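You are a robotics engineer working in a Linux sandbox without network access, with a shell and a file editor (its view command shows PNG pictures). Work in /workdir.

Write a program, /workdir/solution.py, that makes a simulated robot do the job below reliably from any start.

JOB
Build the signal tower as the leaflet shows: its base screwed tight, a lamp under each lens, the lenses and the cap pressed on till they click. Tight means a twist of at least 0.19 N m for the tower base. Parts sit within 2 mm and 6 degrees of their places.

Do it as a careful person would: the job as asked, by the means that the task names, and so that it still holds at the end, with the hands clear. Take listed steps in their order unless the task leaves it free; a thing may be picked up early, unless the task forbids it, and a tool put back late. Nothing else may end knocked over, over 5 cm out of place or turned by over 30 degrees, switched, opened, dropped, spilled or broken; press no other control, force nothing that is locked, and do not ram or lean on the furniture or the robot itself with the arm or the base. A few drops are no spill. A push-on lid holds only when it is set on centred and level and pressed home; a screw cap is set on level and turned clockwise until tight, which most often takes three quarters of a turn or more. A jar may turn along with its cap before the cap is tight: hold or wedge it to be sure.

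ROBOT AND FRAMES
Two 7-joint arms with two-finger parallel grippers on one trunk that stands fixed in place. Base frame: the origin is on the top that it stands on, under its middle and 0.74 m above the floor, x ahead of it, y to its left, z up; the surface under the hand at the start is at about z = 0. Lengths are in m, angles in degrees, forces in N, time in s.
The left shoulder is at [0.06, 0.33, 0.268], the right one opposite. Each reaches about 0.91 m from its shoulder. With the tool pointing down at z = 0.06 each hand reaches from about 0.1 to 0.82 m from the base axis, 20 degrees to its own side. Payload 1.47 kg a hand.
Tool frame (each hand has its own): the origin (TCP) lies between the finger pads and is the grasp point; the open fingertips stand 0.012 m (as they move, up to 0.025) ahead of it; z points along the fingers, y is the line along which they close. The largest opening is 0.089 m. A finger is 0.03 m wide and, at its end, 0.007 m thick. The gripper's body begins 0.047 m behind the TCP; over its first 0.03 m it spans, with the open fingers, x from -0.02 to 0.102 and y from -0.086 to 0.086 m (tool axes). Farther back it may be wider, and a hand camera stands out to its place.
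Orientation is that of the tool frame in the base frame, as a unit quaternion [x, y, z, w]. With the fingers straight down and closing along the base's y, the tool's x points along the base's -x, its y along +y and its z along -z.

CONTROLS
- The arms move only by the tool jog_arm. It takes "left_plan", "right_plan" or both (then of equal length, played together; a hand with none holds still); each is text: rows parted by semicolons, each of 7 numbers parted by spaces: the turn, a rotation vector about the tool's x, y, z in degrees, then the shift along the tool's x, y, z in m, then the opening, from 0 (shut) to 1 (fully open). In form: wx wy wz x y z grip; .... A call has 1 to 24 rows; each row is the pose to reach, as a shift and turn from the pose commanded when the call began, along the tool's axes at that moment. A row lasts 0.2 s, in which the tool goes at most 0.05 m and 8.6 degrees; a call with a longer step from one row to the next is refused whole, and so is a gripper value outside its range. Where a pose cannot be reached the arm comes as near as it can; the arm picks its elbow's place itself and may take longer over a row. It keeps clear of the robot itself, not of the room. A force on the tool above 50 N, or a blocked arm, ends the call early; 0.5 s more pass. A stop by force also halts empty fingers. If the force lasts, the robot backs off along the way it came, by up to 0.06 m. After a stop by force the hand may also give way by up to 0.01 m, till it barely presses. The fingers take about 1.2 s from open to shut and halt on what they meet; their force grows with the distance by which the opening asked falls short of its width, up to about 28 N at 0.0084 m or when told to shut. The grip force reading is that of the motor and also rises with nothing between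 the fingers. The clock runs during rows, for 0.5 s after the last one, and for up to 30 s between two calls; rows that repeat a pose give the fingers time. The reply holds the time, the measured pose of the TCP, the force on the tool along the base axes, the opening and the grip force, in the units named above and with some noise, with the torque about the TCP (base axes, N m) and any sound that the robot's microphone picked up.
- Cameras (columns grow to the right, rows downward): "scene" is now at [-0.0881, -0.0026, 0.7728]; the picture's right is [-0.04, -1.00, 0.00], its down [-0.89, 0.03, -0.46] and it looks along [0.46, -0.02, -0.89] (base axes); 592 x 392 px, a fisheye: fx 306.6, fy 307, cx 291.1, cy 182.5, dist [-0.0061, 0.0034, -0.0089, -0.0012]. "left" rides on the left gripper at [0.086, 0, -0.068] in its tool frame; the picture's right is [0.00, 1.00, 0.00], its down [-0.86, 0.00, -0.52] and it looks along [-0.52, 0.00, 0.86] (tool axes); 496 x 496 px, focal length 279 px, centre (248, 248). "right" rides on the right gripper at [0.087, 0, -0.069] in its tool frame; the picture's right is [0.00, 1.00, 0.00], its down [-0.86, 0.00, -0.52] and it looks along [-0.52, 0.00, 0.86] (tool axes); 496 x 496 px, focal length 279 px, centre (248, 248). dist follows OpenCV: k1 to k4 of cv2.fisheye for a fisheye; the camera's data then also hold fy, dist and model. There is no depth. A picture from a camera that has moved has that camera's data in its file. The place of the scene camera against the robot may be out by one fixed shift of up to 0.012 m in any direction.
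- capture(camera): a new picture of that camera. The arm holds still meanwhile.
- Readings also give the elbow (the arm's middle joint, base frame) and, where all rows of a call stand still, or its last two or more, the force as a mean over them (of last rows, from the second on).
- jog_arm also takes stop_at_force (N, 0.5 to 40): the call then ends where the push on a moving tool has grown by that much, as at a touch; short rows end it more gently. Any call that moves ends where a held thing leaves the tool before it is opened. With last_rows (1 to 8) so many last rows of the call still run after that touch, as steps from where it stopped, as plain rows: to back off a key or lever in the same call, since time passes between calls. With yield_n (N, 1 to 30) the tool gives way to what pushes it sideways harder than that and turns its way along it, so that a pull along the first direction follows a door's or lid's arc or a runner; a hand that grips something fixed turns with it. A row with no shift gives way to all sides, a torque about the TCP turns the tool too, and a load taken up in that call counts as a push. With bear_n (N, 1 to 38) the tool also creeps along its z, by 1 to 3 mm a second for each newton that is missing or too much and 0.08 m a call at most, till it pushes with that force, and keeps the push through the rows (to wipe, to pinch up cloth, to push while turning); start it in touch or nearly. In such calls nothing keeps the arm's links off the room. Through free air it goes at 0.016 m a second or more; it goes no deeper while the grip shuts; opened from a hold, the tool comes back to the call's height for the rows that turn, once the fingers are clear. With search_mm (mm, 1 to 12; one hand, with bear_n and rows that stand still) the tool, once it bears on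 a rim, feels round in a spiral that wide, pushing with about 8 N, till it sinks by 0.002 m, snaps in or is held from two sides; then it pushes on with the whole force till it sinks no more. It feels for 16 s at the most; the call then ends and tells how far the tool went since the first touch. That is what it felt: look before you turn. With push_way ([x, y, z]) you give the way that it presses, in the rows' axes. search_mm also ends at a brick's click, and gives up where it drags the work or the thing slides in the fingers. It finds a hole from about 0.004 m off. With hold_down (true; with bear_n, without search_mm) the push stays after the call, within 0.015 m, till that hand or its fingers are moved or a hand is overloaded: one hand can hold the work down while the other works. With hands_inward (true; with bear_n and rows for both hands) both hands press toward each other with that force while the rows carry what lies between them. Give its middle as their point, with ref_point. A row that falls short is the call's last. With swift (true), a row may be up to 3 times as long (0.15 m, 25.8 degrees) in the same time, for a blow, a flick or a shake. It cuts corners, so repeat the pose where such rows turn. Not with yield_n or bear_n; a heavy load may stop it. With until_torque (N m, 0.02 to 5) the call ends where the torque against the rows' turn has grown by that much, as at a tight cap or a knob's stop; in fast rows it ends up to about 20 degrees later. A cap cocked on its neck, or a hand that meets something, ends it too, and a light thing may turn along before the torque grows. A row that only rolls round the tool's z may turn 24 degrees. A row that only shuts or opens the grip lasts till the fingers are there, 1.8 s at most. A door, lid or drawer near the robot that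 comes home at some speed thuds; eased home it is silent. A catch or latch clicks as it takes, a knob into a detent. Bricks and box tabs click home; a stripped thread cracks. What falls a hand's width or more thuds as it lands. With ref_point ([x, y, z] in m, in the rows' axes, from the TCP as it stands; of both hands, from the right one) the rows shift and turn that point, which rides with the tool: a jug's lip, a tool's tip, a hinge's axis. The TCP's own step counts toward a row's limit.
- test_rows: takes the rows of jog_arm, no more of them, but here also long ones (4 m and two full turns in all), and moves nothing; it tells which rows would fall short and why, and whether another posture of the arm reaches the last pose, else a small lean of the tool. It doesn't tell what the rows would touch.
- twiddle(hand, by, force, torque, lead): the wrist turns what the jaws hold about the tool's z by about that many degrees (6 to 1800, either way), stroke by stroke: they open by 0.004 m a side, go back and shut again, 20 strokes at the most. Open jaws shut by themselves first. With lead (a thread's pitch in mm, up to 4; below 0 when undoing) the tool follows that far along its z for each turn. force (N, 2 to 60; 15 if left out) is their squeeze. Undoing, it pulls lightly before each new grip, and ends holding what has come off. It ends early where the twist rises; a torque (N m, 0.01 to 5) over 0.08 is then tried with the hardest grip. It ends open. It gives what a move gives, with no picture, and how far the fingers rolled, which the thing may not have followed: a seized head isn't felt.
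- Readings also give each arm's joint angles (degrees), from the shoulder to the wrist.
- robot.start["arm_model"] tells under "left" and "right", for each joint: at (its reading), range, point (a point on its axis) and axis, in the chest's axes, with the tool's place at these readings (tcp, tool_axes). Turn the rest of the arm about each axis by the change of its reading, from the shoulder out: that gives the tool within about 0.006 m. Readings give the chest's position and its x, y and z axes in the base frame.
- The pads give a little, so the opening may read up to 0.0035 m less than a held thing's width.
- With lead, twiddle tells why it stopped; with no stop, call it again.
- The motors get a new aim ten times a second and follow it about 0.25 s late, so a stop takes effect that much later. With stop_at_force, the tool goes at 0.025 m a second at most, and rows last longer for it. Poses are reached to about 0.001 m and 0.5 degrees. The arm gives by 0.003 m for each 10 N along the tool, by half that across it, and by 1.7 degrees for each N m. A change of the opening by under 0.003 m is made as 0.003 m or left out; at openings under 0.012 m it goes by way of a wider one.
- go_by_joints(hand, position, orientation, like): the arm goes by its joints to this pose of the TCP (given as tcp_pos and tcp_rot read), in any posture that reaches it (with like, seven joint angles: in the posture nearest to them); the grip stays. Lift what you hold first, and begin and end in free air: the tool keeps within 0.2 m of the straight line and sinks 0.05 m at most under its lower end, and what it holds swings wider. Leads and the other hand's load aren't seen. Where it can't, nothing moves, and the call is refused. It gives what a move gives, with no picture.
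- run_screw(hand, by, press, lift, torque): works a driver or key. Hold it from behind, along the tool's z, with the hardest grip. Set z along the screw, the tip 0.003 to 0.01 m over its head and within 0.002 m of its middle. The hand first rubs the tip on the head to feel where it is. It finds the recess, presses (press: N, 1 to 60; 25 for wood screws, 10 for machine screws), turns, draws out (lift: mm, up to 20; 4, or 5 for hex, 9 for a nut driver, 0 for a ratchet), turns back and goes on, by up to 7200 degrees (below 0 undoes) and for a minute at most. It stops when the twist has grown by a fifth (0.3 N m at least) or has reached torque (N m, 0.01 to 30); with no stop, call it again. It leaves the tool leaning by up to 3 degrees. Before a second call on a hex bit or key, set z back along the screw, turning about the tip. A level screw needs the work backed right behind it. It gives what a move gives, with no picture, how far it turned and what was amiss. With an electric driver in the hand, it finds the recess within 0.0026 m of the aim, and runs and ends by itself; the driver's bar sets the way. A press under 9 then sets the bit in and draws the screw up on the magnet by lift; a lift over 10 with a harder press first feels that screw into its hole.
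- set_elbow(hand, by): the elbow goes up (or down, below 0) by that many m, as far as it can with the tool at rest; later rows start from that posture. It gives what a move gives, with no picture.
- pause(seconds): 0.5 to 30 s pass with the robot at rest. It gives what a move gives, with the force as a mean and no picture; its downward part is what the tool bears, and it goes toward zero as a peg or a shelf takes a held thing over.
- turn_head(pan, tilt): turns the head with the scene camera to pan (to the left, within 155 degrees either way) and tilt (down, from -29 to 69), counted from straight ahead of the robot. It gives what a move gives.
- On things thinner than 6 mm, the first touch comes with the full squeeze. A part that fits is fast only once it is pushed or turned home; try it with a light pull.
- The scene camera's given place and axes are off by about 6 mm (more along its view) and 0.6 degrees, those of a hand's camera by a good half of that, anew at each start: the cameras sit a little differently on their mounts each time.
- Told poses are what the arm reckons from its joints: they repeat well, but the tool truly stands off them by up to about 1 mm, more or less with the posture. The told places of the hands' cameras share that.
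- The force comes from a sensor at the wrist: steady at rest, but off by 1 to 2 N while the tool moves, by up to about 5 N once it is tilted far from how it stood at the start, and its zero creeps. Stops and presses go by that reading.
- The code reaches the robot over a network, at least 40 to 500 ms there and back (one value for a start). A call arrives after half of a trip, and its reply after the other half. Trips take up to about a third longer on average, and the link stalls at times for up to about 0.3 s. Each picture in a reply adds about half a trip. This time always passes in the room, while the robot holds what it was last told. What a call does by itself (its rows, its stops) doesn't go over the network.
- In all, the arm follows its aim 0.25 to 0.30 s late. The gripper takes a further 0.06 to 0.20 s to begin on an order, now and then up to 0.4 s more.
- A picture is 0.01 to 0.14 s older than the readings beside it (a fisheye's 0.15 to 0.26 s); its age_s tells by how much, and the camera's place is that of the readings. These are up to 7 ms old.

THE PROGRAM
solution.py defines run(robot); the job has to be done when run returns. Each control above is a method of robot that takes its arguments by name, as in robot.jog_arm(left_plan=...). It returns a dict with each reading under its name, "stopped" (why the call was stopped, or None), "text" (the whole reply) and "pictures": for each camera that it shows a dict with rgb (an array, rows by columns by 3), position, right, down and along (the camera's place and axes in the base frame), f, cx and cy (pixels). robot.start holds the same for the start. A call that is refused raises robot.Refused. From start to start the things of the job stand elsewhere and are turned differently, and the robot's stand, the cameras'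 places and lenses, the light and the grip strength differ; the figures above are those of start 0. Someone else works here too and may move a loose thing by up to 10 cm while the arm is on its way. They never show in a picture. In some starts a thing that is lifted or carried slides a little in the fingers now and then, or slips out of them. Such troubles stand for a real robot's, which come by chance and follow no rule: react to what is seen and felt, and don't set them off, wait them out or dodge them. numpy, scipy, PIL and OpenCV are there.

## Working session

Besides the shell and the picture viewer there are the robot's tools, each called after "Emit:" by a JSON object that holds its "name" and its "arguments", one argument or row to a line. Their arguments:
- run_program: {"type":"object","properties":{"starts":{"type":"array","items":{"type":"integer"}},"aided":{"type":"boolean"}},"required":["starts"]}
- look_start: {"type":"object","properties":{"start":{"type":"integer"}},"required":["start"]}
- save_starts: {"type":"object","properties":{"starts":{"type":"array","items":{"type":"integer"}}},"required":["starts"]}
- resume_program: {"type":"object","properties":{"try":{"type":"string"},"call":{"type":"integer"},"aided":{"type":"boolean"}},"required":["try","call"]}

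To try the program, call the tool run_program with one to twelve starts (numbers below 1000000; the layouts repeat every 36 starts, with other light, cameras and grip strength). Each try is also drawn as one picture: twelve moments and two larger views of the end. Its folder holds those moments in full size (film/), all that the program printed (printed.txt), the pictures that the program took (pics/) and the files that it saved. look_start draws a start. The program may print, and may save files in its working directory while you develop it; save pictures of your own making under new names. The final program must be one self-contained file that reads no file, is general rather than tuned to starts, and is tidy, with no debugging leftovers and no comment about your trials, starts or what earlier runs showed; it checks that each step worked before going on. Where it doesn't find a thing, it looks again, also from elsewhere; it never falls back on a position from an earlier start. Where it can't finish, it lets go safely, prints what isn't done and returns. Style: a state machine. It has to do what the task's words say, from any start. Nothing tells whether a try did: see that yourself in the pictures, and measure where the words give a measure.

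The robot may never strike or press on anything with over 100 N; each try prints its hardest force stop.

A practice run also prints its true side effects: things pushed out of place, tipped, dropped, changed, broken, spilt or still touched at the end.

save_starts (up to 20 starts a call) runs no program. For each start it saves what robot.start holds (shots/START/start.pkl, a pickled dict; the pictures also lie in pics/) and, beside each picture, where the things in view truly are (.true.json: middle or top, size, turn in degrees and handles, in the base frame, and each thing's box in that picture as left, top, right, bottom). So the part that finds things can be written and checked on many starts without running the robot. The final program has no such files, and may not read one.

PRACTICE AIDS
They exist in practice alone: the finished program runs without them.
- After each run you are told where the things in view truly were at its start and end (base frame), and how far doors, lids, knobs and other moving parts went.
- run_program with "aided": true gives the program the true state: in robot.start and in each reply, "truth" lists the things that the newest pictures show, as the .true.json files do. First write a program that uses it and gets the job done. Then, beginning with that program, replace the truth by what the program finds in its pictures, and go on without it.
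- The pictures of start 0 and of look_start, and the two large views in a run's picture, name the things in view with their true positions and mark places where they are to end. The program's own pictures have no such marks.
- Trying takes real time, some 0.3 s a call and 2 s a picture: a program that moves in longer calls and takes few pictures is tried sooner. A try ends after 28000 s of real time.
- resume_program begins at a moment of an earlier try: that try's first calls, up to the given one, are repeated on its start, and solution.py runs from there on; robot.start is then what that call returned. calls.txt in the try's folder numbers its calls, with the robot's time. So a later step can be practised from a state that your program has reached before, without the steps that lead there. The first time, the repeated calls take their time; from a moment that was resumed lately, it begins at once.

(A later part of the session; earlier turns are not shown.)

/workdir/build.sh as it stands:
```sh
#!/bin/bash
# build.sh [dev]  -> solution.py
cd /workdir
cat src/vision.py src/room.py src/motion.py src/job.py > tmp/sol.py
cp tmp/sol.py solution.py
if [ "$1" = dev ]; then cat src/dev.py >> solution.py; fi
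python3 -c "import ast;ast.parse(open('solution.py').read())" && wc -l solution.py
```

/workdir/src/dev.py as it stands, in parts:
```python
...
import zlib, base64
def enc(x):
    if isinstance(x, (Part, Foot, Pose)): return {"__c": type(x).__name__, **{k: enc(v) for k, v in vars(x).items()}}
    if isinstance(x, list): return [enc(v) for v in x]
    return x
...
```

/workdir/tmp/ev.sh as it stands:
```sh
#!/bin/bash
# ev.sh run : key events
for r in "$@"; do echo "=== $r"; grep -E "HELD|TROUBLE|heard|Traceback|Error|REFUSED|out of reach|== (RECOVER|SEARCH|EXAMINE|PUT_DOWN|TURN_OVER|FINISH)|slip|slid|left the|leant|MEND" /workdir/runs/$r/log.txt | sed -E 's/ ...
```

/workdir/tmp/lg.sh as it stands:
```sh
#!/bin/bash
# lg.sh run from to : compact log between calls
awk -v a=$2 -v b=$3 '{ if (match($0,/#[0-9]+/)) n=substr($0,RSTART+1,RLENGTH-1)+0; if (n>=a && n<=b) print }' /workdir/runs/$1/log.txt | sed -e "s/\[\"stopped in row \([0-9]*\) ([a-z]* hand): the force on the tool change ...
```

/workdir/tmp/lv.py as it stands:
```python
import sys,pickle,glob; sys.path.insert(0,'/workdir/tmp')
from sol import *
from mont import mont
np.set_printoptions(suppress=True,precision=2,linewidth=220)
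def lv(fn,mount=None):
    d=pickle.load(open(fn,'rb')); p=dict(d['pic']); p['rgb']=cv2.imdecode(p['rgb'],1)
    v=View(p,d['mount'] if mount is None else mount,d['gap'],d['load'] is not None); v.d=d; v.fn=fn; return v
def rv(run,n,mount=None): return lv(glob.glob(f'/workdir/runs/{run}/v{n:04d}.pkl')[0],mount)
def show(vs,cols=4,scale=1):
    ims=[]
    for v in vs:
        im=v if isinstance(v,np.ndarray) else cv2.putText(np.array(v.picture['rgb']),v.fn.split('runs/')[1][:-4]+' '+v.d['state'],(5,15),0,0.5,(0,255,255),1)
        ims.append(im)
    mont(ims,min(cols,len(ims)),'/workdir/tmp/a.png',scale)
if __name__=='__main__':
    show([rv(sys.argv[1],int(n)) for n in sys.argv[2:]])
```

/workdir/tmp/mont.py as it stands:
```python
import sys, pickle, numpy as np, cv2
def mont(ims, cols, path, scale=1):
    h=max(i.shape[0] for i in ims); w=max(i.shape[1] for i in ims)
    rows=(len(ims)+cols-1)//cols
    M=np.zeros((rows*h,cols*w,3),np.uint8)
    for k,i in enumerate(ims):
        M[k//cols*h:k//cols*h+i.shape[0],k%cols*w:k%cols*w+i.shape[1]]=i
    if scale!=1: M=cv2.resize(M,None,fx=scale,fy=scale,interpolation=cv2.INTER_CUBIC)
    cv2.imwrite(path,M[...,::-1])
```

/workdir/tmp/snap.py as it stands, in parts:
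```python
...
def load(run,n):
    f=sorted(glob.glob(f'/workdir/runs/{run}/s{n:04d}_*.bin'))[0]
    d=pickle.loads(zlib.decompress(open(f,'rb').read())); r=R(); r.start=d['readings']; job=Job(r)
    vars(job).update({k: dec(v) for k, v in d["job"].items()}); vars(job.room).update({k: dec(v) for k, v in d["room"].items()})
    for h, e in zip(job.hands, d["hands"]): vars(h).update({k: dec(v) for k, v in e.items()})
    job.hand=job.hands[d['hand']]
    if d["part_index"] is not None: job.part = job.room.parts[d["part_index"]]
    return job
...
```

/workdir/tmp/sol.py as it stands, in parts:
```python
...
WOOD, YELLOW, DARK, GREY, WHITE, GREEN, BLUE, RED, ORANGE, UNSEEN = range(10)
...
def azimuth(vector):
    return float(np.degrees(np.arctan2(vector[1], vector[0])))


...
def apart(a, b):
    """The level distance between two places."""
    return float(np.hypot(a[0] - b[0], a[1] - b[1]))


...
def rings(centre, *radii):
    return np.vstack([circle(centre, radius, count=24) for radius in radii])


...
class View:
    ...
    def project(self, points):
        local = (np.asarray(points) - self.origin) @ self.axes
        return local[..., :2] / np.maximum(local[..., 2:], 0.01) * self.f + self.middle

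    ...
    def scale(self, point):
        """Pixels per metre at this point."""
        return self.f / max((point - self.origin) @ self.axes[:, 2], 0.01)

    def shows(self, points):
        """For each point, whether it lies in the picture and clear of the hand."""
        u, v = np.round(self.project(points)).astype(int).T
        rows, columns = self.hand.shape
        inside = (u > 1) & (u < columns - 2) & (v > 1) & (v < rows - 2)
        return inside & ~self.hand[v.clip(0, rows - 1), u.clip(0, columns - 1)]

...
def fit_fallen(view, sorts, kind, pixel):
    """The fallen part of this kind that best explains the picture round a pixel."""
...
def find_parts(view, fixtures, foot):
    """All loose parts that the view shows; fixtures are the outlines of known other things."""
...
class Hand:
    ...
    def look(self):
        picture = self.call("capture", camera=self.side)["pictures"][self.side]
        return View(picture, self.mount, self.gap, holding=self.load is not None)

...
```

```bash
cd /workdir/tmp; python3 - <<'E'
import pickle,glob
seen={}
for f in sorted(glob.glob('/workdir/runs/035_start39/v*.pkl')):
    d=pickle.load(open(f,'rb'))
    for t in d['truth']:
        k=(t['name'][:9],tuple(round(x,2) for x in t['centre']),t['tilt'])
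        if t['name'] in('plug-in lamp','tower base') and t['centre'][1]>.1 and t['centre'][2]<.03 and k not in seen: seen[k]=1; print(f[-8:-4],d['state'],k)
E
./lg.sh 035_start39 37 52 150
```

```text
0006 SURVEY ('plug-in l', (0.38, 0.2, 0.02), 0)
0006 SURVEY ('plug-in l', (0.39, 0.24, 0.02), 0)
0006 SURVEY ('plug-in l', (0.26, 0.18, 0.02), 0)
0006 SURVEY ('plug-in l', (0.38, 0.3, 0.02), 0)
0006 SURVEY ('tower bas', (0.27, 0.24, 0.02), 0)
 #37 t86 jog l r14 p[227. -15.1 148.5] y14 l0 F[ 0.3 -0.1 0.3] Tz-0.01 g88.8 [51, -10, 13, 142, 3, 48, 76] 
 #38 look left
 mounts [array([-2.7, -4. , -4.5, 0.6, 3.4, -1.6]), array([ 3.1, -0.2, -2.3, -0.9, -6. , 5.5])]
 cpu 3.3
== CHOOSE base #38
== APPROACH base #38
 #39 t92 jog l r17 p[263.7 311.6 106.6] y-90 l0 F[ 0.9 -0.2 0.4] Tz0.00 g66.0 [36, -59, -39, 175, -37, 63, -57] 
 #40 look left
 #41 t96 jog l r7 p[267.3 233.8 79.8] y-90 l0 F[0.4 0. 0.1] Tz0.01 g66.0 [51, -40, -35, 174, -31, 46, -44] 
 #42 look left
 part base [267.6 235. 23.3] [0. 0. 1.] -> GRIP
== GRIP base #42
 #43 t98 jog l r3 p[267.7 234.6 79.9] y-90 l0 F[ 1. -0.2 0.3] Tz0.01 g66.0 
 #44 t101 jog l r14 {5} p[267.2 234.7 40.7] y-90 l0 F[ 0.2 -0.1 0.4] Tz-0.01 g66.0 [52, -28, -38, 176, -34, 32, -43] 
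 #45 t103 jog l r1 p[267.5 234.5 41. ] y-90 l0 F[0.4 0. 0.5] Tz0.00 g50.0 
 #46 t105 jog l r3 p[267.7 234.8 61.1] y-90 l0 F[ 0.2 0. -0.6] Tz0.00 g50.0 
== CARRY base #46
 #47 t108 jog l r12 p[239.8 45. 154.8] y-80 l-0 F[ 0.4 0. -0.4] Tz-0.01 g50.0 [76, -21, -18, 150, -8, 50, -16] 
 #48 look left foot[250, -13, 17]y-98 HELD true-believed [-0.6 -0.4 -0.9] tilt 1
 axis [250.6 -14.5 0. ]
== SEAT base #48
 #49 t111 jog l r5 p[250.1 -14.9 154.8] y-80 l-0 F[ 0.3 -0.6 -1. ] Tz0.00 g50.0 
 #50 t113 jog l r5 p[250.3 -14.3 80.9] y-80 l-0 F[ 0. 0.1 -0.8] Tz0.00 g50.0 
 #51 look left HELD true-believed [-0.7 -0.9 -1.1] tilt 0
 #52 t118 jog l r24 {3.0} p[250.5 -14.6 69.2] y-80 l-0 F[-0.1 0. 0. ] Tz-0.01 g50.0 [77, 2, -16, 144, 1, 33, -20] [stop18]Traceback (most recent call last):
  File "<stdin>", line 6, in <module>
KeyError: 'tilt'
```

```bash
cd /workdir/tmp; python3 - <<'E'
import pickle,glob
seen={}
for f in sorted(glob.glob('/workdir/runs/035_start39/v*.pkl')):
    d=pickle.load(open(f,'rb'))
    for t in d['truth']:
        k=(t['name'][:9],tuple(round(x,2) for x in t['centre']),t.get('tilt'))
        if t['name'] in('plug-in lamp',) and t['centre'][1]>.1 and t['centre'][2]<.03 and k not in seen: seen[k]=1; print(f[-8:-4],d['state'],k)
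E
grep -E "^== APPROACH lamp|   part lamp" ../runs/035_start39/log.txt | head -8
```

```text
0006 SURVEY ('plug-in l', (0.38, 0.2, 0.02), 0)
0006 SURVEY ('plug-in l', (0.39, 0.24, 0.02), 0)
0006 SURVEY ('plug-in l', (0.26, 0.18, 0.02), 0)
0006 SURVEY ('plug-in l', (0.38, 0.3, 0.02), 0)
0160 APPROACH ('plug-in l', (0.3, 0.21, 0.01), 90)
== APPROACH lamp #82
   part lamp [261.2 179.   19.9] [0. 0. 1.] -> GRIP
== APPROACH lamp #155
   part lamp [383.9 196.7  19.7] [0. 0. 1.] -> GRIP
== APPROACH lamp #229
   part lamp [385.5 241.9  20. ] [0. 0. 1.] -> CHOOSE
== APPROACH lamp #232
   part lamp [378.6 294.5  17.4] [0. 0. 1.] -> GRIP
```

```bash
cd /workdir/tmp; ./lg.sh 035_start39 155 163 130; python3 - <<'E'
from lv import *
import glob
fs=[f for f in sorted(glob.glob('/workdir/runs/035_start39/v*.pkl')) if '0156'<f[-8:-4]<'0161']
vs=[lv(f) for f in fs]
for v in vs: print(v.fn[-8:],[(t['centre'],t['tilt']) for t in v.d['truth'] if t['name']=='plug-in lamp'])
show(vs,2,0.8)
E
```

```text
 #155 look right foot[250, -13, 17]y-98 lamp[250, -13, 66] green[250, -13, 76]
 found ('green', array([251.4, -12.2, 76.6])) axis [251.8 -12.8 0. ] -> CHOOSE
== CHOOSE lamp #155
== APPROACH lamp #155
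 #156 t394 jog r r17 p[ 299.5 -400. 339.8] y-0 l0 F[0.1 0. 0.7] Tz0.00 g74.8 [20, -50, -21, 135, -16, 93, 5] 
 #157 t398 jog l r14 p[366.7 272.1 98.6] y-80 l-0 F[ 0.4 0.1 -0.2] Tz-0.02 g34.4 [49, -23, -41, 158, -23, 42, -52] 
 #158 look left
 #159 t401 jog l r7 p[383.5 196.2 72.8] y-80 l-0 F[ 0. 0.2 -0.1] Tz-0.02 g34.4 [61, -8, -39, 153, -9, 33, -51] 
 #160 look left
 part lamp [383.9 196.7 19.7] [0. 0. 1.] -> GRIP
== GRIP lamp #160
 #161 t404 jog l r3 p[383.5 196.2 72.7] y-80 l-0 F[ 0. 0.1 -0.1] Tz-0.01 g34.4 
 #162 t407 jog l r10 {5} p[383.6 195.9 46. ] y-80 l-0 F[0. 0.1 0.3] Tz-0.02 g34.4 [62, -1, -40, 154, -2, 27, -57] 
 #163 t408 jog l r1 p[383.6 196. 46. ] y-80 l-0 F[0.1 0.2 0.4] Tz-0.03 g18.0 
0158.pkl [([0.383, 0.198, 0.02], 0), ([0.385, 0.243, 0.02], 0), ([0.25, -0.013, 0.066], 0), ([0.377, 0.297, 0.016], 0)]
0160.pkl [([0.383, 0.198, 0.02], 0), ([0.297, 0.214, 0.013], 90), ([0.25, -0.013, 0.066], 0), ([0.377, 0.297, 0.016], 0)]
```

View /workdir/tmp/a.png

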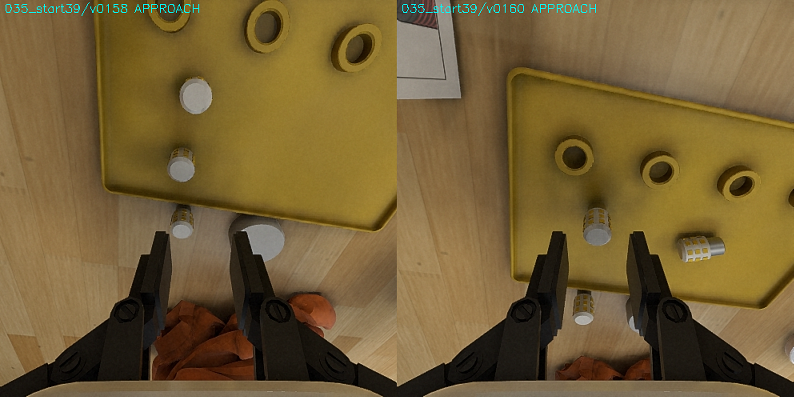

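Emit:
{"name": "run_program", "arguments": {
  "starts": [47,53,54,55,56,57,59,60,62,63,64,65],
  "aided": true
}}

```text
start 47: the program ran to its end; ended at 843 s after 415 calls; force stops 0; side effects: none; picture: runs/036_start47/film.png
truly, at the start (base frame, m): weighted tower foot middle [0.219, 0.004, 0.017], turned -13.0 degrees; plug-in lamp middle [0.342, 0.219, 0.02], turned 75.0 degrees; plug-in lamp middle [0.328, 0.182, 0.02], turned 103.0 degrees; plug-in lamp middle [0.421, 0.226, 0.02], turned -41.0 degrees; tower base middle [0.248, 0.218, 0.024], turned -12.0 degrees; green lens middle [0.333, -0.283, 0.026], turned 91.0 degrees; blue lens middle [0.235, -0.216, 0.026], turned -22.0 degrees; orange lens middle [0.332, -0.201, 0.026], turned 91.0 degrees; red lens middle [0.414, -0.218, 0.022], turned 152.0 degrees; tower cap middle [0.35, 0.31, 0.01], turned -44.0 degrees; lamp tray middle [0.321, 0.2, 0.007], turned -90.0 degrees; signal tower leaflet middle [0.565, -0.022, 0.133], turned -91.0 degrees; box of terminals middle [0.748, -0.169, 0.215], turned -90.0 degrees; orange work t-shirt middle [0.273, 0.519, 0.04], its own corners (two of the hem, then the upper outer ends) [[0.151, 0.522, 0.002], [0.282, 0.531, 0.002], [0.175, 0.406, 0.009], [0.187, 0.583, 0.001]], the middle of its top edge [0.388, 0.493, 0.005], 14% lying open; lens tray middle [0.291, -0.242, 0.006], turned -89.0 degrees; box of terminals middle [0.748, 0.265, 0.165], turned -89.0 degrees
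truly, at the end (base frame, m): weighted tower foot middle [0.219, 0.004, 0.017], turned -13.0 degrees; tower base middle [0.219, 0.004, 0.04], turned -12.0 degrees; green lens middle [0.219, 0.004, 0.076], turned 92.0 degrees; blue lens middle [0.219, 0.004, 0.114], turned -13.0 degrees; orange lens middle [0.219, 0.004, 0.152], turned 103.0 degrees; red lens middle [0.219, 0.004, 0.191], turned 154.0 degrees; tower cap middle [0.219, 0.004, 0.217], turned -44.0 degrees; orange work t-shirt middle [0.273, 0.519, 0.04], its own corners (two of the hem, then the upper outer ends) [[0.151, 0.522, 0.002], [0.282, 0.531, 0.002], [0.175, 0.406, 0.009], [0.187, 0.583, 0.001]], the middle of its top edge [0.388, 0.493, 0.005], 14% lying open; lens tray middle [0.291, -0.242, 0.006], turned -89.0 degrees; lamp tray middle [0.321, 0.201, 0.007], turned -90.0 degrees
The tower is built.
calls 415 time 842.5

start 53: the program ran to its end; ended at 759 s after 397 calls; force stops 0; side effects: none; picture: runs/036_start53/film.png
truly, at the start (base frame, m): weighted tower foot middle [0.281, -0.118, 0.017], turned 104.0 degrees; plug-in lamp middle [0.237, 0.058, 0.02], turned -90.0 degrees; plug-in lamp middle [0.293, 0.058, 0.02], turned -90.0 degrees; plug-in lamp middle [0.327, 0.071, 0.02], turned 13.0 degrees; plug-in lamp middle [0.405, 0.058, 0.02], turned -90.0 degrees; tower base middle [0.241, 0.22, 0.02], turned 28.0 degrees; green lens middle [0.332, -0.361, 0.026], turned 90.0 degrees; blue lens middle [0.25, -0.279, 0.026], turned 90.0 degrees; orange lens middle [0.417, -0.324, 0.022], turned 22.0 degrees; red lens middle [0.25, -0.361, 0.026], turned 90.0 degrees; tower cap middle [0.393, 0.149, 0.014], turned -8.0 degrees; box of wood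 screws middle [0.733, 0.026, 0.17], turned -91.0 degrees; signal tower leaflet middle [0.561, -0.11, 0.133], turned -90.0 degrees; lens tray middle [0.291, -0.32, 0.006], turned -90.0 degrees; box of terminals middle [0.748, 0.165, 0.165], turned -89.0 degrees; lamp tray middle [0.321, 0.1, 0.007], turned -90.0 degrees
truly, at the end (base frame, m): weighted tower foot middle [0.281, -0.118, 0.017], turned 104.0 degrees; tower base middle [0.281, -0.118, 0.04], turned 33.0 degrees; green lens middle [0.281, -0.118, 0.076], turned 121.0 degrees; blue lens middle [0.281, -0.118, 0.114], turned 172.0 degrees; orange lens middle [0.281, -0.118, 0.152], turned 83.0 degrees; red lens middle [0.281, -0.118, 0.191], turned 123.0 degrees; tower cap middle [0.281, -0.118, 0.217], turned -7.0 degrees; orange work t-shirt middle [0.273, 0.419, 0.04], its own corners (two of the hem, then the upper outer ends) [[0.151, 0.422, 0.002], [0.282, 0.431, 0.002], [0.175, 0.306, 0.009], [0.187, 0.483, 0.001]], the middle of its top edge [0.388, 0.393, 0.005], 14% lying open; lens tray middle [0.291, -0.32, 0.006], turned -90.0 degrees
The tower is built.
calls 397 time 758.6

start 54: the program ran to its end; ended at 778 s after 419 calls; force stops 0; side effects: none; picture: runs/036_start54/film.png
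truly, at the start (base frame, m): weighted tower foot middle [0.212, 0.007, 0.017], turned -17.0 degrees; plug-in lamp middle [0.332, 0.311, 0.016], turned -44.0 degrees; plug-in lamp middle [0.412, 0.237, 0.02], turned 76.0 degrees; plug-in lamp middle [0.349, 0.158, 0.02], turned -90.0 degrees; plug-in lamp middle [0.418, 0.315, 0.016], turned -22.0 degrees; tower base middle [0.239, 0.253, 0.024], turned -160.0 degrees; green lens middle [0.261, -0.269, 0.026], turned 110.0 degrees; blue lens middle [0.25, -0.179, 0.026], turned 90.0 degrees; orange lens middle [0.332, -0.179, 0.026], turned 90.0 degrees; red lens middle [0.43, -0.286, 0.022], turned -114.0 degrees; tower cap middle [0.324, 0.206, 0.014], turned 1.0 degrees; signal tower leaflet middle [0.561, -0.01, 0.133], turned -90.0 degrees; lamp tray middle [0.321, 0.2, 0.007], turned -90.0 degrees; orange work t-shirt middle [0.273, 0.519, 0.04], its own corners (two of the hem, then the upper outer ends) [[0.151, 0.522, 0.002], [0.282, 0.531, 0.002], [0.175, 0.406, 0.009], [0.188, 0.583, 0.001]], the middle of its top edge [0.388, 0.493, 0.005], 14% lying open; lens tray middle [0.291, -0.22, 0.006], turned -90.0 degrees; box of crimp lugs middle [0.738, -0.015, 0.2], turned -91.0 degrees
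truly, at the end (base frame, m): weighted tower foot middle [0.211, 0.007, 0.017], turned -17.0 degrees; tower base middle [0.211, 0.007, 0.04], turned -173.0 degrees; green lens middle [0.211, 0.007, 0.076], turned -146.0 degrees; blue lens middle [0.211, 0.007, 0.114], turned 126.0 degrees; orange lens middle [0.211, 0.007, 0.152], turned 111.0 degrees; red lens middle [0.211, 0.007, 0.191], turned -44.0 degrees; tower cap middle [0.211, 0.007, 0.217], turned -20.0 degrees; orange work t-shirt middle [0.273, 0.519, 0.04], its own corners (two of the hem, then the upper outer ends) [[0.151, 0.522, 0.002], [0.282, 0.531, 0.002], [0.175, 0.406, 0.009], [0.188, 0.583, 0.001]], the middle of its top edge [0.388, 0.493, 0.005], 14% lying open; lens tray middle [0.291, -0.22, 0.006], turned -90.0 degrees; lamp tray middle [0.32, 0.2, 0.007], turned -90.0 degrees
The tower is built.
calls 419 time 777.6

start 55: the program ran to its end; ended at 802 s after 419 calls; force stops 0; side effects: none; picture: runs/036_start55/film.png
truly, at the start (base frame, m): weighted tower foot middle [0.295, -0.012, 0.017], turned -14.0 degrees; plug-in lamp middle [0.258, 0.175, 0.02], turned 43.0 degrees; plug-in lamp middle [0.431, 0.257, 0.02], turned 22.0 degrees; plug-in lamp middle [0.208, 0.148, 0.02], turned -79.0 degrees; plug-in lamp middle [0.371, 0.164, 0.02], turned 165.0 degrees; tower base middle [0.219, 0.317, 0.02], turned -107.0 degrees; green lens middle [0.332, -0.261, 0.026], turned 90.0 degrees; blue lens middle [0.25, -0.179, 0.026], turned 90.0 degrees; orange lens middle [0.418, -0.215, 0.022], turned -78.0 degrees; red lens middle [0.25, -0.261, 0.026], turned 90.0 degrees; tower cap middle [0.369, 0.256, 0.014], turned -158.0 degrees; lamp tray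 middle [0.321, 0.2, 0.007], turned -90.0 degrees; signal tower leaflet middle [0.561, -0.01, 0.133], turned -90.0 degrees; lens tray middle [0.291, -0.22, 0.006], turned -90.0 degrees; box of terminals middle [0.748, -0.169, 0.215], turned -90.0 degrees; box of wood screws middle [0.733, 0.126, 0.17], turned -91.0 degrees
truly, at the end (base frame, m): weighted tower foot middle [0.294, -0.012, 0.017], turned -14.0 degrees; tower base middle [0.294, -0.012, 0.04], turned -102.0 degrees; green lens middle [0.294, -0.012, 0.076], turned 107.0 degrees; blue lens middle [0.294, -0.012, 0.114], turned 57.0 degrees; orange lens middle [0.294, -0.012, 0.152], turned -129.0 degrees; red lens middle [0.294, -0.012, 0.191], turned 83.0 degrees; tower cap middle [0.294, -0.012, 0.217], turned -149.0 degrees; orange work t-shirt middle [0.273, 0.519, 0.04], its own corners (two of the hem, then the upper outer ends) [[0.151, 0.522, 0.002], [0.282, 0.531, 0.002], [0.175, 0.406, 0.009], [0.187, 0.583, 0.001]], the middle of its top edge [0.388, 0.493, 0.005], 14% lying open; lens tray middle [0.291, -0.22, 0.006], turned -90.0 degrees; lamp tray middle [0.321, 0.2, 0.007], turned -90.0 degrees
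The tower is built.
calls 419 time 801.5

start 56: the program ran to its end; ended at 95 s after 45 calls; force stops 0; side effects: none; picture: runs/036_start56/film.png
truly, at the start (base frame, m): weighted tower foot middle [0.278, 0.005, 0.017], turned -82.0 degrees; plug-in lamp middle [0.312, 0.199, 0.02], turned 79.0 degrees; plug-in lamp middle [0.35, 0.309, 0.016], turned -96.0 degrees; plug-in lamp middle [0.415, 0.295, 0.016], turned -109.0 degrees; tower base middle [0.253, 0.229, 0.024], turned 90.0 degrees; green lens middle [0.416, -0.215, 0.022], turned -151.0 degrees; blue lens middle [0.25, -0.179, 0.026], turned 90.0 degrees; orange lens middle [0.332, -0.179, 0.026], turned 90.0 degrees; red lens middle [0.296, -0.274, 0.026], turned 13.0 degrees; tower cap middle [0.405, 0.219, 0.014], turned 103.0 degrees; signal tower leaflet middle [0.561, -0.01, 0.133], turned -90.0 degrees; lens tray middle [0.291, -0.22, 0.006], turned -90.0 degrees; box of terminals middle [0.748, -0.169, 0.215], turned -90.0 degrees; lamp tray middle [0.309, 0.193, 0.007], turned -90.0 degrees; box of crimp lugs middle [0.738, -0.015, 0.2], turned -91.0 degrees; box of terminals middle [0.748, 0.265, 0.165], turned -89.0 degrees
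truly, at the end (base frame, m): weighted tower foot middle [0.278, 0.005, 0.017], turned -82.0 degrees; plug-in lamp middle [0.225, 0.151, 0.02], turned -90.0 degrees; plug-in lamp middle [0.312, 0.199, 0.02], turned 79.0 degrees; plug-in lamp middle [0.35, 0.309, 0.016], turned -96.0 degrees; tower base middle [0.216, 0.246, 0.024], turned 90.0 degrees; green lens middle [0.416, -0.215, 0.022], turned -151.0 degrees; blue lens middle [0.25, -0.179, 0.026], turned 90.0 degrees; orange lens middle [0.332, -0.179, 0.026], turned 90.0 degrees; red lens middle [0.296, -0.274, 0.026], turned 13.0 degrees; tower cap middle [0.405, 0.219, 0.014], turned 103.0 degrees; lamp tray middle [0.309, 0.193, 0.007], turned -90.0 degrees; orange work t-shirt middle [0.273, 0.519, 0.04], its own corners (two of the hem, then the upper outer ends) [[0.151, 0.522, 0.002], [0.282, 0.531, 0.002], [0.175, 0.406, 0.009], [0.187, 0.583, 0.001]], the middle of its top edge [0.388, 0.493, 0.005], 14% lying open; lens tray middle [0.291, -0.22, 0.006], turned -90.0 degrees; signal tower leaflet middle [0.561, -0.01, 0.133], turned -90.0 degrees
#45 GRIP 0: the fingers missed the base, or caught something with it
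Traceback (most recent call last):
  File "solution.py", line 1779, in run
    try: job.run()
         ~~~~~~~^^
  File "solution.py", line 1207, in run
    state = self.step(state)
  File "solution.py", line 1752, in step
    if state.name not in ("CHOOSE", "PREPARE"): snapshot(s, state)
                                                ~~~~~~~~^^^^^^^^^^
  File "solution.py", line 1746, in snapshot
    open(f"s{s.spy.n:04d}_{state.name}.bin", "wb").write(zlib.compress(pickle.dumps(d), 3))
                                                                       ~~~~~~~~~~~~^^^
_pickle.PicklingError: Can't pickle <enum 'State'>: import of module '<run_path>' failed
calls 45 time 95.4

start 57: the program ran to its end; ended at 766 s after 402 calls; force stops 0; side effects: none; picture: runs/036_start57/film.png
truly, at the start (base frame, m): weighted tower foot middle [0.191, 0.007, 0.017], turned 112.0 degrees; plug-in lamp middle [0.261, 0.16, 0.02], turned -177.0 degrees; plug-in lamp middle [0.312, 0.307, 0.016], turned -70.0 degrees; plug-in lamp middle [0.365, 0.293, 0.016], turned -172.0 degrees; plug-in lamp middle [0.209, 0.19, 0.02], turned 153.0 degrees; tower base middle [0.266, 0.236, 0.024], turned 90.0 degrees; green lens middle [0.332, -0.261, 0.026], turned 90.0 degrees; blue lens middle [0.313, -0.172, 0.026], turned 15.0 degrees; orange lens middle [0.417, -0.207, 0.022], turned -105.0 degrees; red lens middle [0.25, -0.261, 0.026], turned 90.0 degrees; tower cap middle [0.401, 0.195, 0.014], turned -57.0 degrees; signal tower leaflet middle [0.571, 0.074, 0.133], turned -90.0 degrees; lamp tray middle [0.321, 0.2, 0.007], turned -90.0 degrees; box of wood screws middle [0.733, 0.126, 0.17], turned -91.0 degrees; box of terminals middle [0.748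, 0.265, 0.165], turned -89.0 degrees; lens tray middle [0.291, -0.22, 0.006], turned -90.0 degrees
truly, at the end (base frame, m): weighted tower foot middle [0.191, 0.007, 0.017], turned 112.0 degrees; tower base middle [0.191, 0.007, 0.04], turned -4.0 degrees; green lens middle [0.191, 0.007, 0.076], turned 139.0 degrees; blue lens middle [0.191, 0.007, 0.114], turned 46.0 degrees; orange lens middle [0.191, 0.007, 0.152], turned -75.0 degrees; red lens middle [0.191, 0.007, 0.191], turned 102.0 degrees; tower cap middle [0.191, 0.007, 0.217], turned -117.0 degrees; orange work t-shirt middle [0.273, 0.519, 0.04], its own corners (two of the hem, then the upper outer ends) [[0.151, 0.522, 0.002], [0.282, 0.531, 0.002], [0.175, 0.406, 0.009], [0.187, 0.583, 0.001]], the middle of its top edge [0.388, 0.493, 0.005], 14% lying open; lens tray middle [0.291, -0.22, 0.006], turned -90.0 degrees; lamp tray middle [0.321, 0.2, 0.007], turned -90.0 degrees
The tower is built.
calls 402 time 765.9

start 59: the program ran to its end; ended at 823 s after 408 calls; force stops 0; side effects: none; picture: runs/036_start59/film.png
truly, at the start (base frame, m): weighted tower foot middle [0.306, 0.095, 0.017], turned -124.0 degrees; plug-in lamp middle [0.378, 0.407, 0.016], turned -179.0 degrees; plug-in lamp middle [0.43, 0.292, 0.02], turned -72.0 degrees; plug-in lamp middle [0.426, 0.257, 0.02], turned -80.0 degrees; plug-in lamp middle [0.252, 0.289, 0.02], turned 179.0 degrees; tower base middle [0.266, 0.336, 0.024], turned 90.0 degrees; green lens middle [0.329, -0.168, 0.026], turned 91.0 degrees; blue lens middle [0.419, -0.158, 0.022], turned -11.0 degrees; orange lens middle [0.328, -0.086, 0.026], turned 91.0 degrees; red lens middle [0.236, -0.145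, 0.026], turned 17.0 degrees; tower cap middle [0.417, 0.354, 0.014], turned -97.0 degrees; signal tower leaflet middle [0.561, 0.09, 0.133], turned -90.0 degrees; box of crimp lugs middle [0.738, 0.085, 0.2], turned -91.0 degrees; lamp tray middle [0.321, 0.3, 0.007], turned -90.0 degrees; lens tray middle [0.287, -0.128, 0.006], turned -89.0 degrees; box of wood screws middle [0.733, 0.226, 0.17], turned -91.0 degrees
truly, at the end (base frame, m): weighted tower foot middle [0.306, 0.095, 0.017], turned -124.0 degrees; tower base middle [0.306, 0.095, 0.04], turned 8.0 degrees; green lens middle [0.306, 0.095, 0.076], turned 91.0 degrees; blue lens middle [0.306, 0.095, 0.114], turned -10.0 degrees; orange lens middle [0.306, 0.095, 0.152], turned 91.0 degrees; red lens middle [0.306, 0.095, 0.191], turned 16.0 degrees; tower cap middle [0.306, 0.095, 0.217], turned -160.0 degrees; lamp tray middle [0.321, 0.3, 0.007], turned -90.0 degrees; orange work t-shirt middle [0.273, 0.619, 0.04], its own corners (two of the hem, then the upper outer ends) [[0.151, 0.622, 0.002], [0.282, 0.631, 0.002], [0.175, 0.506, 0.009], [0.188, 0.683, 0.001]], the middle of its top edge [0.388, 0.593, 0.005], 14% lying open; lens tray middle [0.287, -0.128, 0.006], turned -89.0 degrees
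The tower is built.
calls 408 time 823.0

start 60: the program ran to its end; ended at 775 s after 406 calls; force stops 0; side effects: none; picture: runs/036_start60/film.png
truly, at the start (base frame, m): weighted tower foot middle [0.347, -0.013, 0.017], turned 82.0 degrees; plug-in lamp middle [0.235, 0.195, 0.02], turned -28.0 degrees; plug-in lamp middle [0.31, 0.195, 0.02], turned -46.0 degrees; plug-in lamp middle [0.376, 0.171, 0.02], turned 1.0 degrees; plug-in lamp middle [0.414, 0.2, 0.02], turned 96.0 degrees; tower base middle [0.228, 0.338, 0.02], turned -31.0 degrees; green lens middle [0.315, -0.248, 0.026], turned 174.0 degrees; blue lens middle [0.416, -0.203, 0.022], turned -54.0 degrees; orange lens middle [0.332, -0.179, 0.026], turned 90.0 degrees; red lens middle [0.234, -0.171, 0.026], turned -161.0 degrees; tower cap middle [0.366, 0.236, 0.014], turned 90.0 degrees; signal tower leaflet middle [0.561, -0.01, 0.133], turned -90.0 degrees; lens tray middle [0.291, -0.22, 0.006], turned -90.0 degrees; box of terminals middle [0.748, -0.169, 0.215], turned -90.0 degrees; lamp tray middle [0.321, 0.2, 0.007], turned -90.0 degrees; box of crimp lugs middle [0.738, -0.015, 0.2], turned -91.0 degrees
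truly, at the end (base frame, m): weighted tower foot middle [0.347, -0.013, 0.017], turned 82.0 degrees; tower base middle [0.347, -0.013, 0.04], turned -23.0 degrees; green lens middle [0.347, -0.013, 0.076], turned 164.0 degrees; blue lens middle [0.347, -0.013, 0.114], turned -123.0 degrees; orange lens middle [0.347, -0.013, 0.152], turned 90.0 degrees; red lens middle [0.347, -0.013, 0.191], turned 178.0 degrees; tower cap middle [0.347, -0.013, 0.217], turned 111.0 degrees; orange work t-shirt middle [0.273, 0.519, 0.04], its own corners (two of the hem, then the upper outer ends) [[0.151, 0.522, 0.002], [0.282, 0.531, 0.002], [0.175, 0.406, 0.009], [0.187, 0.583, 0.001]], the middle of its top edge [0.388, 0.493, 0.005], 14% lying open; lens tray middle [0.291, -0.22, 0.006], turned -90.0 degrees; lamp tray middle [0.321, 0.2, 0.007], turned -90.0 degrees
The tower is built.
calls 406 time 774.8

start 62: the program ran to its end; ended at 692 s after 338 calls; force stops 0; side effects: none; picture: runs/036_start62/film.png
truly, at the start (base frame, m): weighted tower foot middle [0.247, 0.011, 0.017], turned 166.0 degrees; plug-in lamp middle [0.394, 0.178, 0.02], turned 12.0 degrees; plug-in lamp middle [0.288, 0.307, 0.016], turned 132.0 degrees; plug-in lamp middle [0.303, 0.178, 0.02], turned 164.0 degrees; plug-in lamp middle [0.43, 0.192, 0.02], turned 62.0 degrees; tower base middle [0.236, 0.247, 0.024], turned 9.0 degrees; green lens middle [0.332, -0.261, 0.026], turned 90.0 degrees; blue lens middle [0.25, -0.179, 0.026], turned 90.0 degrees; orange lens middle [0.431, -0.26, 0.022], turned 103.0 degrees; red lens middle [0.25, -0.261, 0.026], turned 90.0 degrees; tower cap middle [0.366, 0.236, 0.014], turned 90.0 degrees; lamp tray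 middle [0.321, 0.2, 0.007], turned -90.0 degrees; signal tower leaflet middle [0.566, 0.005, 0.133], turned -89.0 degrees; box of terminals middle [0.748, 0.265, 0.165], turned -89.0 degrees; lens tray middle [0.291, -0.22, 0.006], turned -90.0 degrees; box of crimp lugs middle [0.738, 0.417, 0.16], turned -91.0 degrees
truly, at the end (base frame, m): weighted tower foot middle [0.246, 0.012, 0.017], turned 166.0 degrees; plug-in lamp middle [0.263, 0.26, 0.013], turned -156.0 degrees; tower base middle [0.246, 0.012, 0.04], turned 16.0 degrees; green lens middle [0.246, 0.012, 0.076], turned 118.0 degrees; blue lens middle [0.246, 0.012, 0.114], turned 91.0 degrees; orange lens middle [0.246, 0.012, 0.152], turned 103.0 degrees; red lens middle [0.25, -0.261, 0.026], turned 90.0 degrees; tower cap middle [0.366, 0.236, 0.014], turned 90.0 degrees; orange work t-shirt middle [0.273, 0.519, 0.04], its own corners (two of the hem, then the upper outer ends) [[0.151, 0.522, 0.002], [0.282, 0.531, 0.002], [0.175, 0.406, 0.009], [0.188, 0.583, 0.001]], the middle of its top edge [0.388, 0.493, 0.005], 14% lying open; lens tray middle [0.291, -0.22, 0.006], turned -90.0 degrees; lamp tray middle [0.321, 0.2, 0.007], turned -90.0 degrees
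Not done: lamp, red, cap (no lamp was found).
calls 338 time 692.2

start 63: the program ran to its end; ended at 102 s after 47 calls; force stops 0; side effects: none; picture: runs/036_start63/film.png
truly, at the start (base frame, m): weighted tower foot middle [0.262, 0.009, 0.017], turned -81.0 degrees; plug-in lamp middle [0.375, 0.311, 0.016], turned 45.0 degrees; plug-in lamp middle [0.286, 0.178, 0.02], turned 59.0 degrees; plug-in lamp middle [0.302, 0.294, 0.016], turned 55.0 degrees; plug-in lamp middle [0.413, 0.197, 0.02], turned -178.0 degrees; tower base middle [0.142, 0.222, 0.02], turned 50.0 degrees; green lens middle [0.418, -0.206, 0.022], turned -100.0 degrees; blue lens middle [0.251, -0.288, 0.026], turned 101.0 degrees; orange lens middle [0.327, -0.191, 0.026], turned 89.0 degrees; red lens middle [0.334, -0.277, 0.026], turned 22.0 degrees; tower cap middle [0.345, 0.234, 0.014], turned 20.0 degrees; signal tower leaflet middle [0.565, -0.025, 0.133], turned -90.0 degrees; lamp tray middle [0.321, 0.2, 0.007], turned -90.0 degrees; box of terminals middle [0.748, -0.169, 0.215], turned -90.0 degrees; box of crimp lugs middle [0.738, -0.015, 0.2], turned -91.0 degrees; lens tray middle [0.286, -0.231, 0.006], turned -91.0 degrees
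truly, at the end (base frame, m): weighted tower foot middle [0.262, 0.009, 0.017], turned -81.0 degrees; plug-in lamp middle [0.302, 0.294, 0.016], turned 55.0 degrees; tower base middle [0.166, 0.203, 0.02], turned 35.0 degrees; green lens middle [0.418, -0.206, 0.022], turned -100.0 degrees; blue lens middle [0.251, -0.288, 0.026], turned 101.0 degrees; orange lens middle [0.327, -0.191, 0.026], turned 89.0 degrees; red lens middle [0.334, -0.277, 0.026], turned 22.0 degrees; tower cap middle [0.345, 0.234, 0.014], turned 20.0 degrees; lamp tray middle [0.321, 0.2, 0.007], turned -90.0 degrees; lens tray middle [0.286, -0.231, 0.006], turned -91.0 degrees; orange work t-shirt middle [0.273, 0.519, 0.04], its own corners (two of the hem, then the upper outer ends) [[0.151, 0.522, 0.002], [0.282, 0.531, 0.002], [0.175, 0.406, 0.009], [0.188, 0.583, 0.001]], the middle of its top edge [0.388, 0.493, 0.005], 14% lying open; signal tower leaflet middle [0.565, -0.025, 0.133], turned -90.0 degrees
#47 CARRY 0: the left arm was stopped: stopped in row 5 (left hand): the held thing left the tool
Traceback (most recent call last):
  File "solution.py", line 1779, in run
    try: job.run()
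         ~~~~~~~^^
  File "solution.py", line 1207, in run
    state = self.step(state)
  File "solution.py", line 1752, in step
    if state.name not in ("CHOOSE", "PREPARE"): snapshot(s, state)
                                                ~~~~~~~~^^^^^^^^^^
  File "solution.py", line 1746, in snapshot
    open(f"s{s.spy.n:04d}_{state.name}.bin", "wb").write(zlib.compress(pickle.dumps(d), 3))
                                                                       ~~~~~~~~~~~~^^^
_pickle.PicklingError: Can't pickle <enum 'State'>: import of module '<run_path>' failed
calls 47 time 102.2

start 64: the program ran to its end; ended at 743 s after 392 calls; force stops 0; side effects: none; picture: runs/036_start64/film.png
truly, at the start (base frame, m): weighted tower foot middle [0.279, 0.034, 0.017], turned 122.0 degrees; plug-in lamp middle [0.258, 0.361, 0.016], turned -109.0 degrees; plug-in lamp middle [0.308, 0.344, 0.016], turned -42.0 degrees; plug-in lamp middle [0.246, 0.228, 0.02], turned 81.0 degrees; plug-in lamp middle [0.352, 0.233, 0.02], turned -178.0 degrees; tower base middle [0.174, 0.276, 0.024], turned 11.0 degrees; green lens middle [0.282, -0.211, 0.026], turned 90.0 degrees; blue lens middle [0.2, -0.129, 0.026], turned 90.0 degrees; orange lens middle [0.377, -0.23, 0.022], turned -81.0 degrees; red lens middle [0.274, -0.137, 0.026], turned 170.0 degrees; tower cap middle [0.34, 0.289, 0.014], turned -5.0 degrees; signal tower leaflet middle [0.512, 0.034, 0.133], turned -89.0 degrees; box of terminals middle [0.698, -0.119, 0.215], turned -90.0 degrees; box of crimp lugs middle [0.688, 0.035, 0.2], turned -91.0 degrees; lens tray middle [0.241, -0.17, 0.006], turned -90.0 degrees; box of wood screws middle [0.683, 0.176, 0.17], turned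 -91.0 degrees
truly, at the end (base frame, m): weighted tower foot middle [0.279, 0.034, 0.017], turned 123.0 degrees; tower base middle [0.279, 0.034, 0.04], turned 22.0 degrees; green lens middle [0.279, 0.034, 0.076], turned 89.0 degrees; blue lens middle [0.279, 0.034, 0.114], turned 131.0 degrees; orange lens middle [0.279, 0.034, 0.152], turned -81.0 degrees; red lens middle [0.279, 0.034, 0.191], turned 169.0 degrees; tower cap middle [0.279, 0.034, 0.217], turned 7.0 degrees; orange work t-shirt middle [0.222, 0.569, 0.04], its own corners (two of the hem, then the upper outer ends) [[0.101, 0.572, 0.002], [0.232, 0.581, 0.002], [0.125, 0.456, 0.009], [0.137, 0.633, 0.001]], the middle of its top edge [0.338, 0.543, 0.005], 14% lying open; lamp tray middle [0.271, 0.25, 0.007], turned -90.0 degrees; box of wall plugs middle [0.693, -0.433, 0.26], turned -90.0 degrees; lens tray middle [0.241, -0.17, 0.006], turned -90.0 degrees; box of wall plugs middle [0.693, -0.436, 0.18], turned -91.0 degrees; box of crimp lugs middle [0.688, 0.467, 0.16], turned -91.0 degrees; box of terminals middle [0.698, 0.315, 0.165], turned -89.0 degrees; box of wood screws middle [0.683, 0.594, 0.23], turned -91.0 degrees
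The tower is built.
calls 392 time 742.8

start 65: the program ran to its end; ended at 864 s after 396 calls; force stops 0; side effects: none; picture: runs/036_start65/film.png
truly, at the start (base frame, m): weighted tower foot middle [0.347, -0.019, 0.017], turned 1.0 degrees; plug-in lamp middle [0.389, 0.314, 0.016], turned -159.0 degrees; plug-in lamp middle [0.3, 0.269, 0.02], turned 113.0 degrees; plug-in lamp middle [0.374, 0.179, 0.02], turned -91.0 degrees; plug-in lamp middle [0.208, 0.194, 0.02], turned 63.0 degrees; tower base middle [0.225, 0.314, 0.02], turned 121.0 degrees; green lens middle [0.407, -0.228, 0.022], turned -87.0 degrees; blue lens middle [0.25, -0.179, 0.026], turned 90.0 degrees; orange lens middle [0.332, -0.179, 0.026], turned 90.0 degrees; red lens middle [0.304, -0.268, 0.026], turned 41.0 degrees; tower cap middle [0.366, 0.236, 0.014], turned 90.0 degrees; signal tower leaflet middle [0.561, -0.01, 0.133], turned -90.0 degrees; lamp tray middle [0.321, 0.2, 0.007], turned -90.0 degrees; lens tray middle [0.291, -0.22, 0.006], turned -90.0 degrees; box of crimp lugs middle [0.738, -0.015, 0.2], turned -91.0 degrees; box of terminals middle [0.748, -0.169, 0.215], turned -90.0 degrees
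truly, at the end (base frame, m): weighted tower foot middle [0.347, -0.019, 0.017], turned 1.0 degrees; tower base middle [0.347, -0.019, 0.04], turned 118.0 degrees; green lens middle [0.347, -0.019, 0.076], turned -18.0 degrees; blue lens middle [0.347, -0.019, 0.114], turned 101.0 degrees; orange lens middle [0.347, -0.019, 0.152], turned 89.0 degrees; red lens middle [0.347, -0.019, 0.191], turned 92.0 degrees; tower cap middle [0.347, -0.019, 0.217], turned 89.0 degrees; orange work t-shirt middle [0.273, 0.519, 0.04], its own corners (two of the hem, then the upper outer ends) [[0.151, 0.522, 0.002], [0.282, 0.531, 0.002], [0.175, 0.406, 0.009], [0.188, 0.583, 0.001]], the middle of its top edge [0.388, 0.493, 0.005], 14% lying open; lens tray middle [0.291, -0.22, 0.006], turned -90.0 degrees; lamp tray middle [0.321, 0.2, 0.007], turned -90.0 degrees
The tower is built.
calls 396 time 864.2
```

```bash
cd /workdir && python3 - <<'E'
p='src/dev.py'; s=open(p).read()
s=s.replace('''def enc(x):
''','''def enc(x):
    if isinstance(x, State): return None
''')
open(p,'w').write(s)
E
./build.sh dev; tmp/ev.sh 036_start{47,53,54,55,57,59,60,64,65} | grep -v "HELD\|snap\|FINISH" | cut -c1-120 | tr '\n' ' '; cd tmp; python3 - <<'E'
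from lv import *
seen={}; vs=[]
for f in sorted(glob.glob('/workdir/runs/036_start62/v*.pkl')):
    d=pickle.load(open(f,'rb'))
    for t in d['truth']:
        k=(tuple(round(x,2) for x in t['centre']),t.get('tilt'))
        if t['name'] in('plug-in lamp',) and t['centre'][1]>.1 and t['centre'][2]<.03:
            if k not in seen: seen[k]=1; print(f[-8:-4],d['state'],k)
            if t['tilt']>45 and d['state']=='SEARCH':
                v=lv(f); u=v.project(np.array(t['centre'])).astype(int)
                if v.shows(np.array([t['centre']]))[0] and (u>40).all() and (u<456).all():
                    vs.append(cv2.resize(np.array(v.picture['rgb'])[u[1]-40:u[1]+40,u[0]-40:u[0]+40],None,fx=3,fy=3,interpolation=cv2.INTER_CUBIC)); print(' ',f[-8:-4],round(v.scale(np.array(t['centre']))))
show(vs[:4],4,1)
E
```

```text
1782 solution.py
=== 036_start47 == TURN_OVER lamp #300 === 036_start53 === 036_start54 === 036_start55 === 036_start57 === 036_start59 === 036_start60 === 036_start64 === 036_start65 0006 SURVEY ((0.39, 0.18, 0.02), 0)
0006 SURVEY ((0.29, 0.31, 0.02), 0)
0006 SURVEY ((0.3, 0.18, 0.02), 0)
0006 SURVEY ((0.43, 0.19, 0.02), 0)
0077 APPROACH ((0.26, 0.26, 0.01), 90)
  0309 653
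  0311 726
  0317 770
  0323 678
  0325 680
  0327 775
  0329 593
```

View /workdir/tmp/a.png

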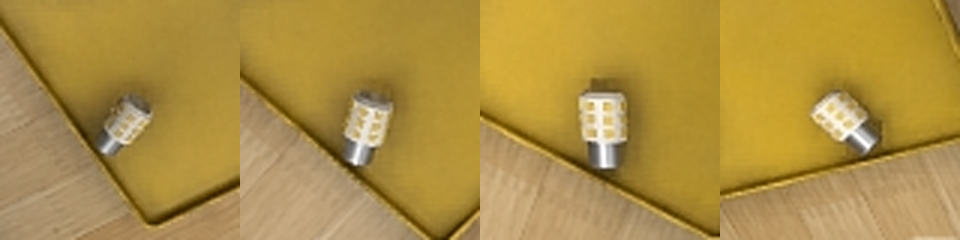

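```bash
cd /workdir/tmp
cat > t15.py <<'E'
from lv import *
import sol
rows=[]; ims=[]
for run in sys.argv[1:]:
    out=[]
    for f in sorted(glob.glob(f'/workdir/runs/{run}/v*.pkl')):
        d=pickle.load(open(f,'rb'))
        if d['state'] not in('SURVEY','SEARCH','APPROACH'): continue
        L=[t for t in d['truth'] if t['name']=='plug-in lamp' and t['tilt']>45]
        if not L: continue
        v=lv(f); c=np.array(L[0]['centre'])
        if not v.shows(rings(c,.025)).all() or apart(c,v.origin)>.75*v.origin[2]: continue
        px=v.project(c); size=0.007*v.f/v.origin[2]
        share=cv2.GaussianBlur(np.float32(np.isin(v.sorts,(GREY,WHITE))),(0,0),0.6*size); u=px.astype(int); k=int(2*size)
        peak=share[max(u[1]-k,0):u[1]+k,max(u[0]-k,0):u[0]+k].max()
        p=fit_fallen(v,v.sorts,'lamp',px)
        got=[q for q in find_parts(v,[],None) if apart(q.centre,c)<.02]
        out.append(f"{v.scale(c)/1000:.1f}:{peak:.2f}/{p.quality:.2f}"+(("L%.0f"%azimuth(got[0].axis) if got[0].lying else "U") if got else "-"))
    print(run[4:],*out[:9])
E
OMP_NUM_THREADS=1 python3 t15.py 036_start62 036_start47 035_start39 034_start{2,4,22,32,35}
```

```text
start62 1.3:0.75/0.51- 0.7:0.58/0.38- 0.7:0.71/0.45- 0.8:0.71/0.40- 0.8:0.73/0.40-
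start47 1.7:0.77/0.91L-12 2.2:0.83/0.87L-8
start39 1.6:0.69/0.58L-160 2.1:0.81/0.85L20 2.1:0.83/0.91L20
start2 0.8:0.91/1.01L84 0.7:0.81/0.91L84 0.7:0.85/0.85- 1.7:0.71/0.73L80 1.5:0.89/0.99L80 2.2:0.84/1.00L80
start4 0.8:0.82/0.90- 0.7:0.86/0.82L-80 0.8:0.92/0.96- 2.2:0.76/0.79L92 2.1:0.79/0.99L88 1.8:0.85/0.87L88 2.2:0.78/0.96L100
start22 0.9:0.90/0.98L96 0.8:0.82/0.91- 0.7:0.84/0.87L-72 0.7:0.89/0.89- 1.5:0.86/0.89L100 1.5:0.84/0.85L100 2.3:0.80/0.94L100
start32 0.9:0.90/0.88- 0.7:0.83/0.87- 0.7:0.80/0.58- 1.3:0.87/0.68L56 1.7:0.66/0.56L64 1.9:0.80/0.77L72 1.4:0.88/0.94L64 2.2:0.82/0.95L60
start35 0.8:0.85/0.98- 0.7:0.90/0.99L-68 0.8:0.92/0.97- 1.5:0.85/0.92L104 1.8:0.82/0.81L104 2.2:0.80/1.00L100
```

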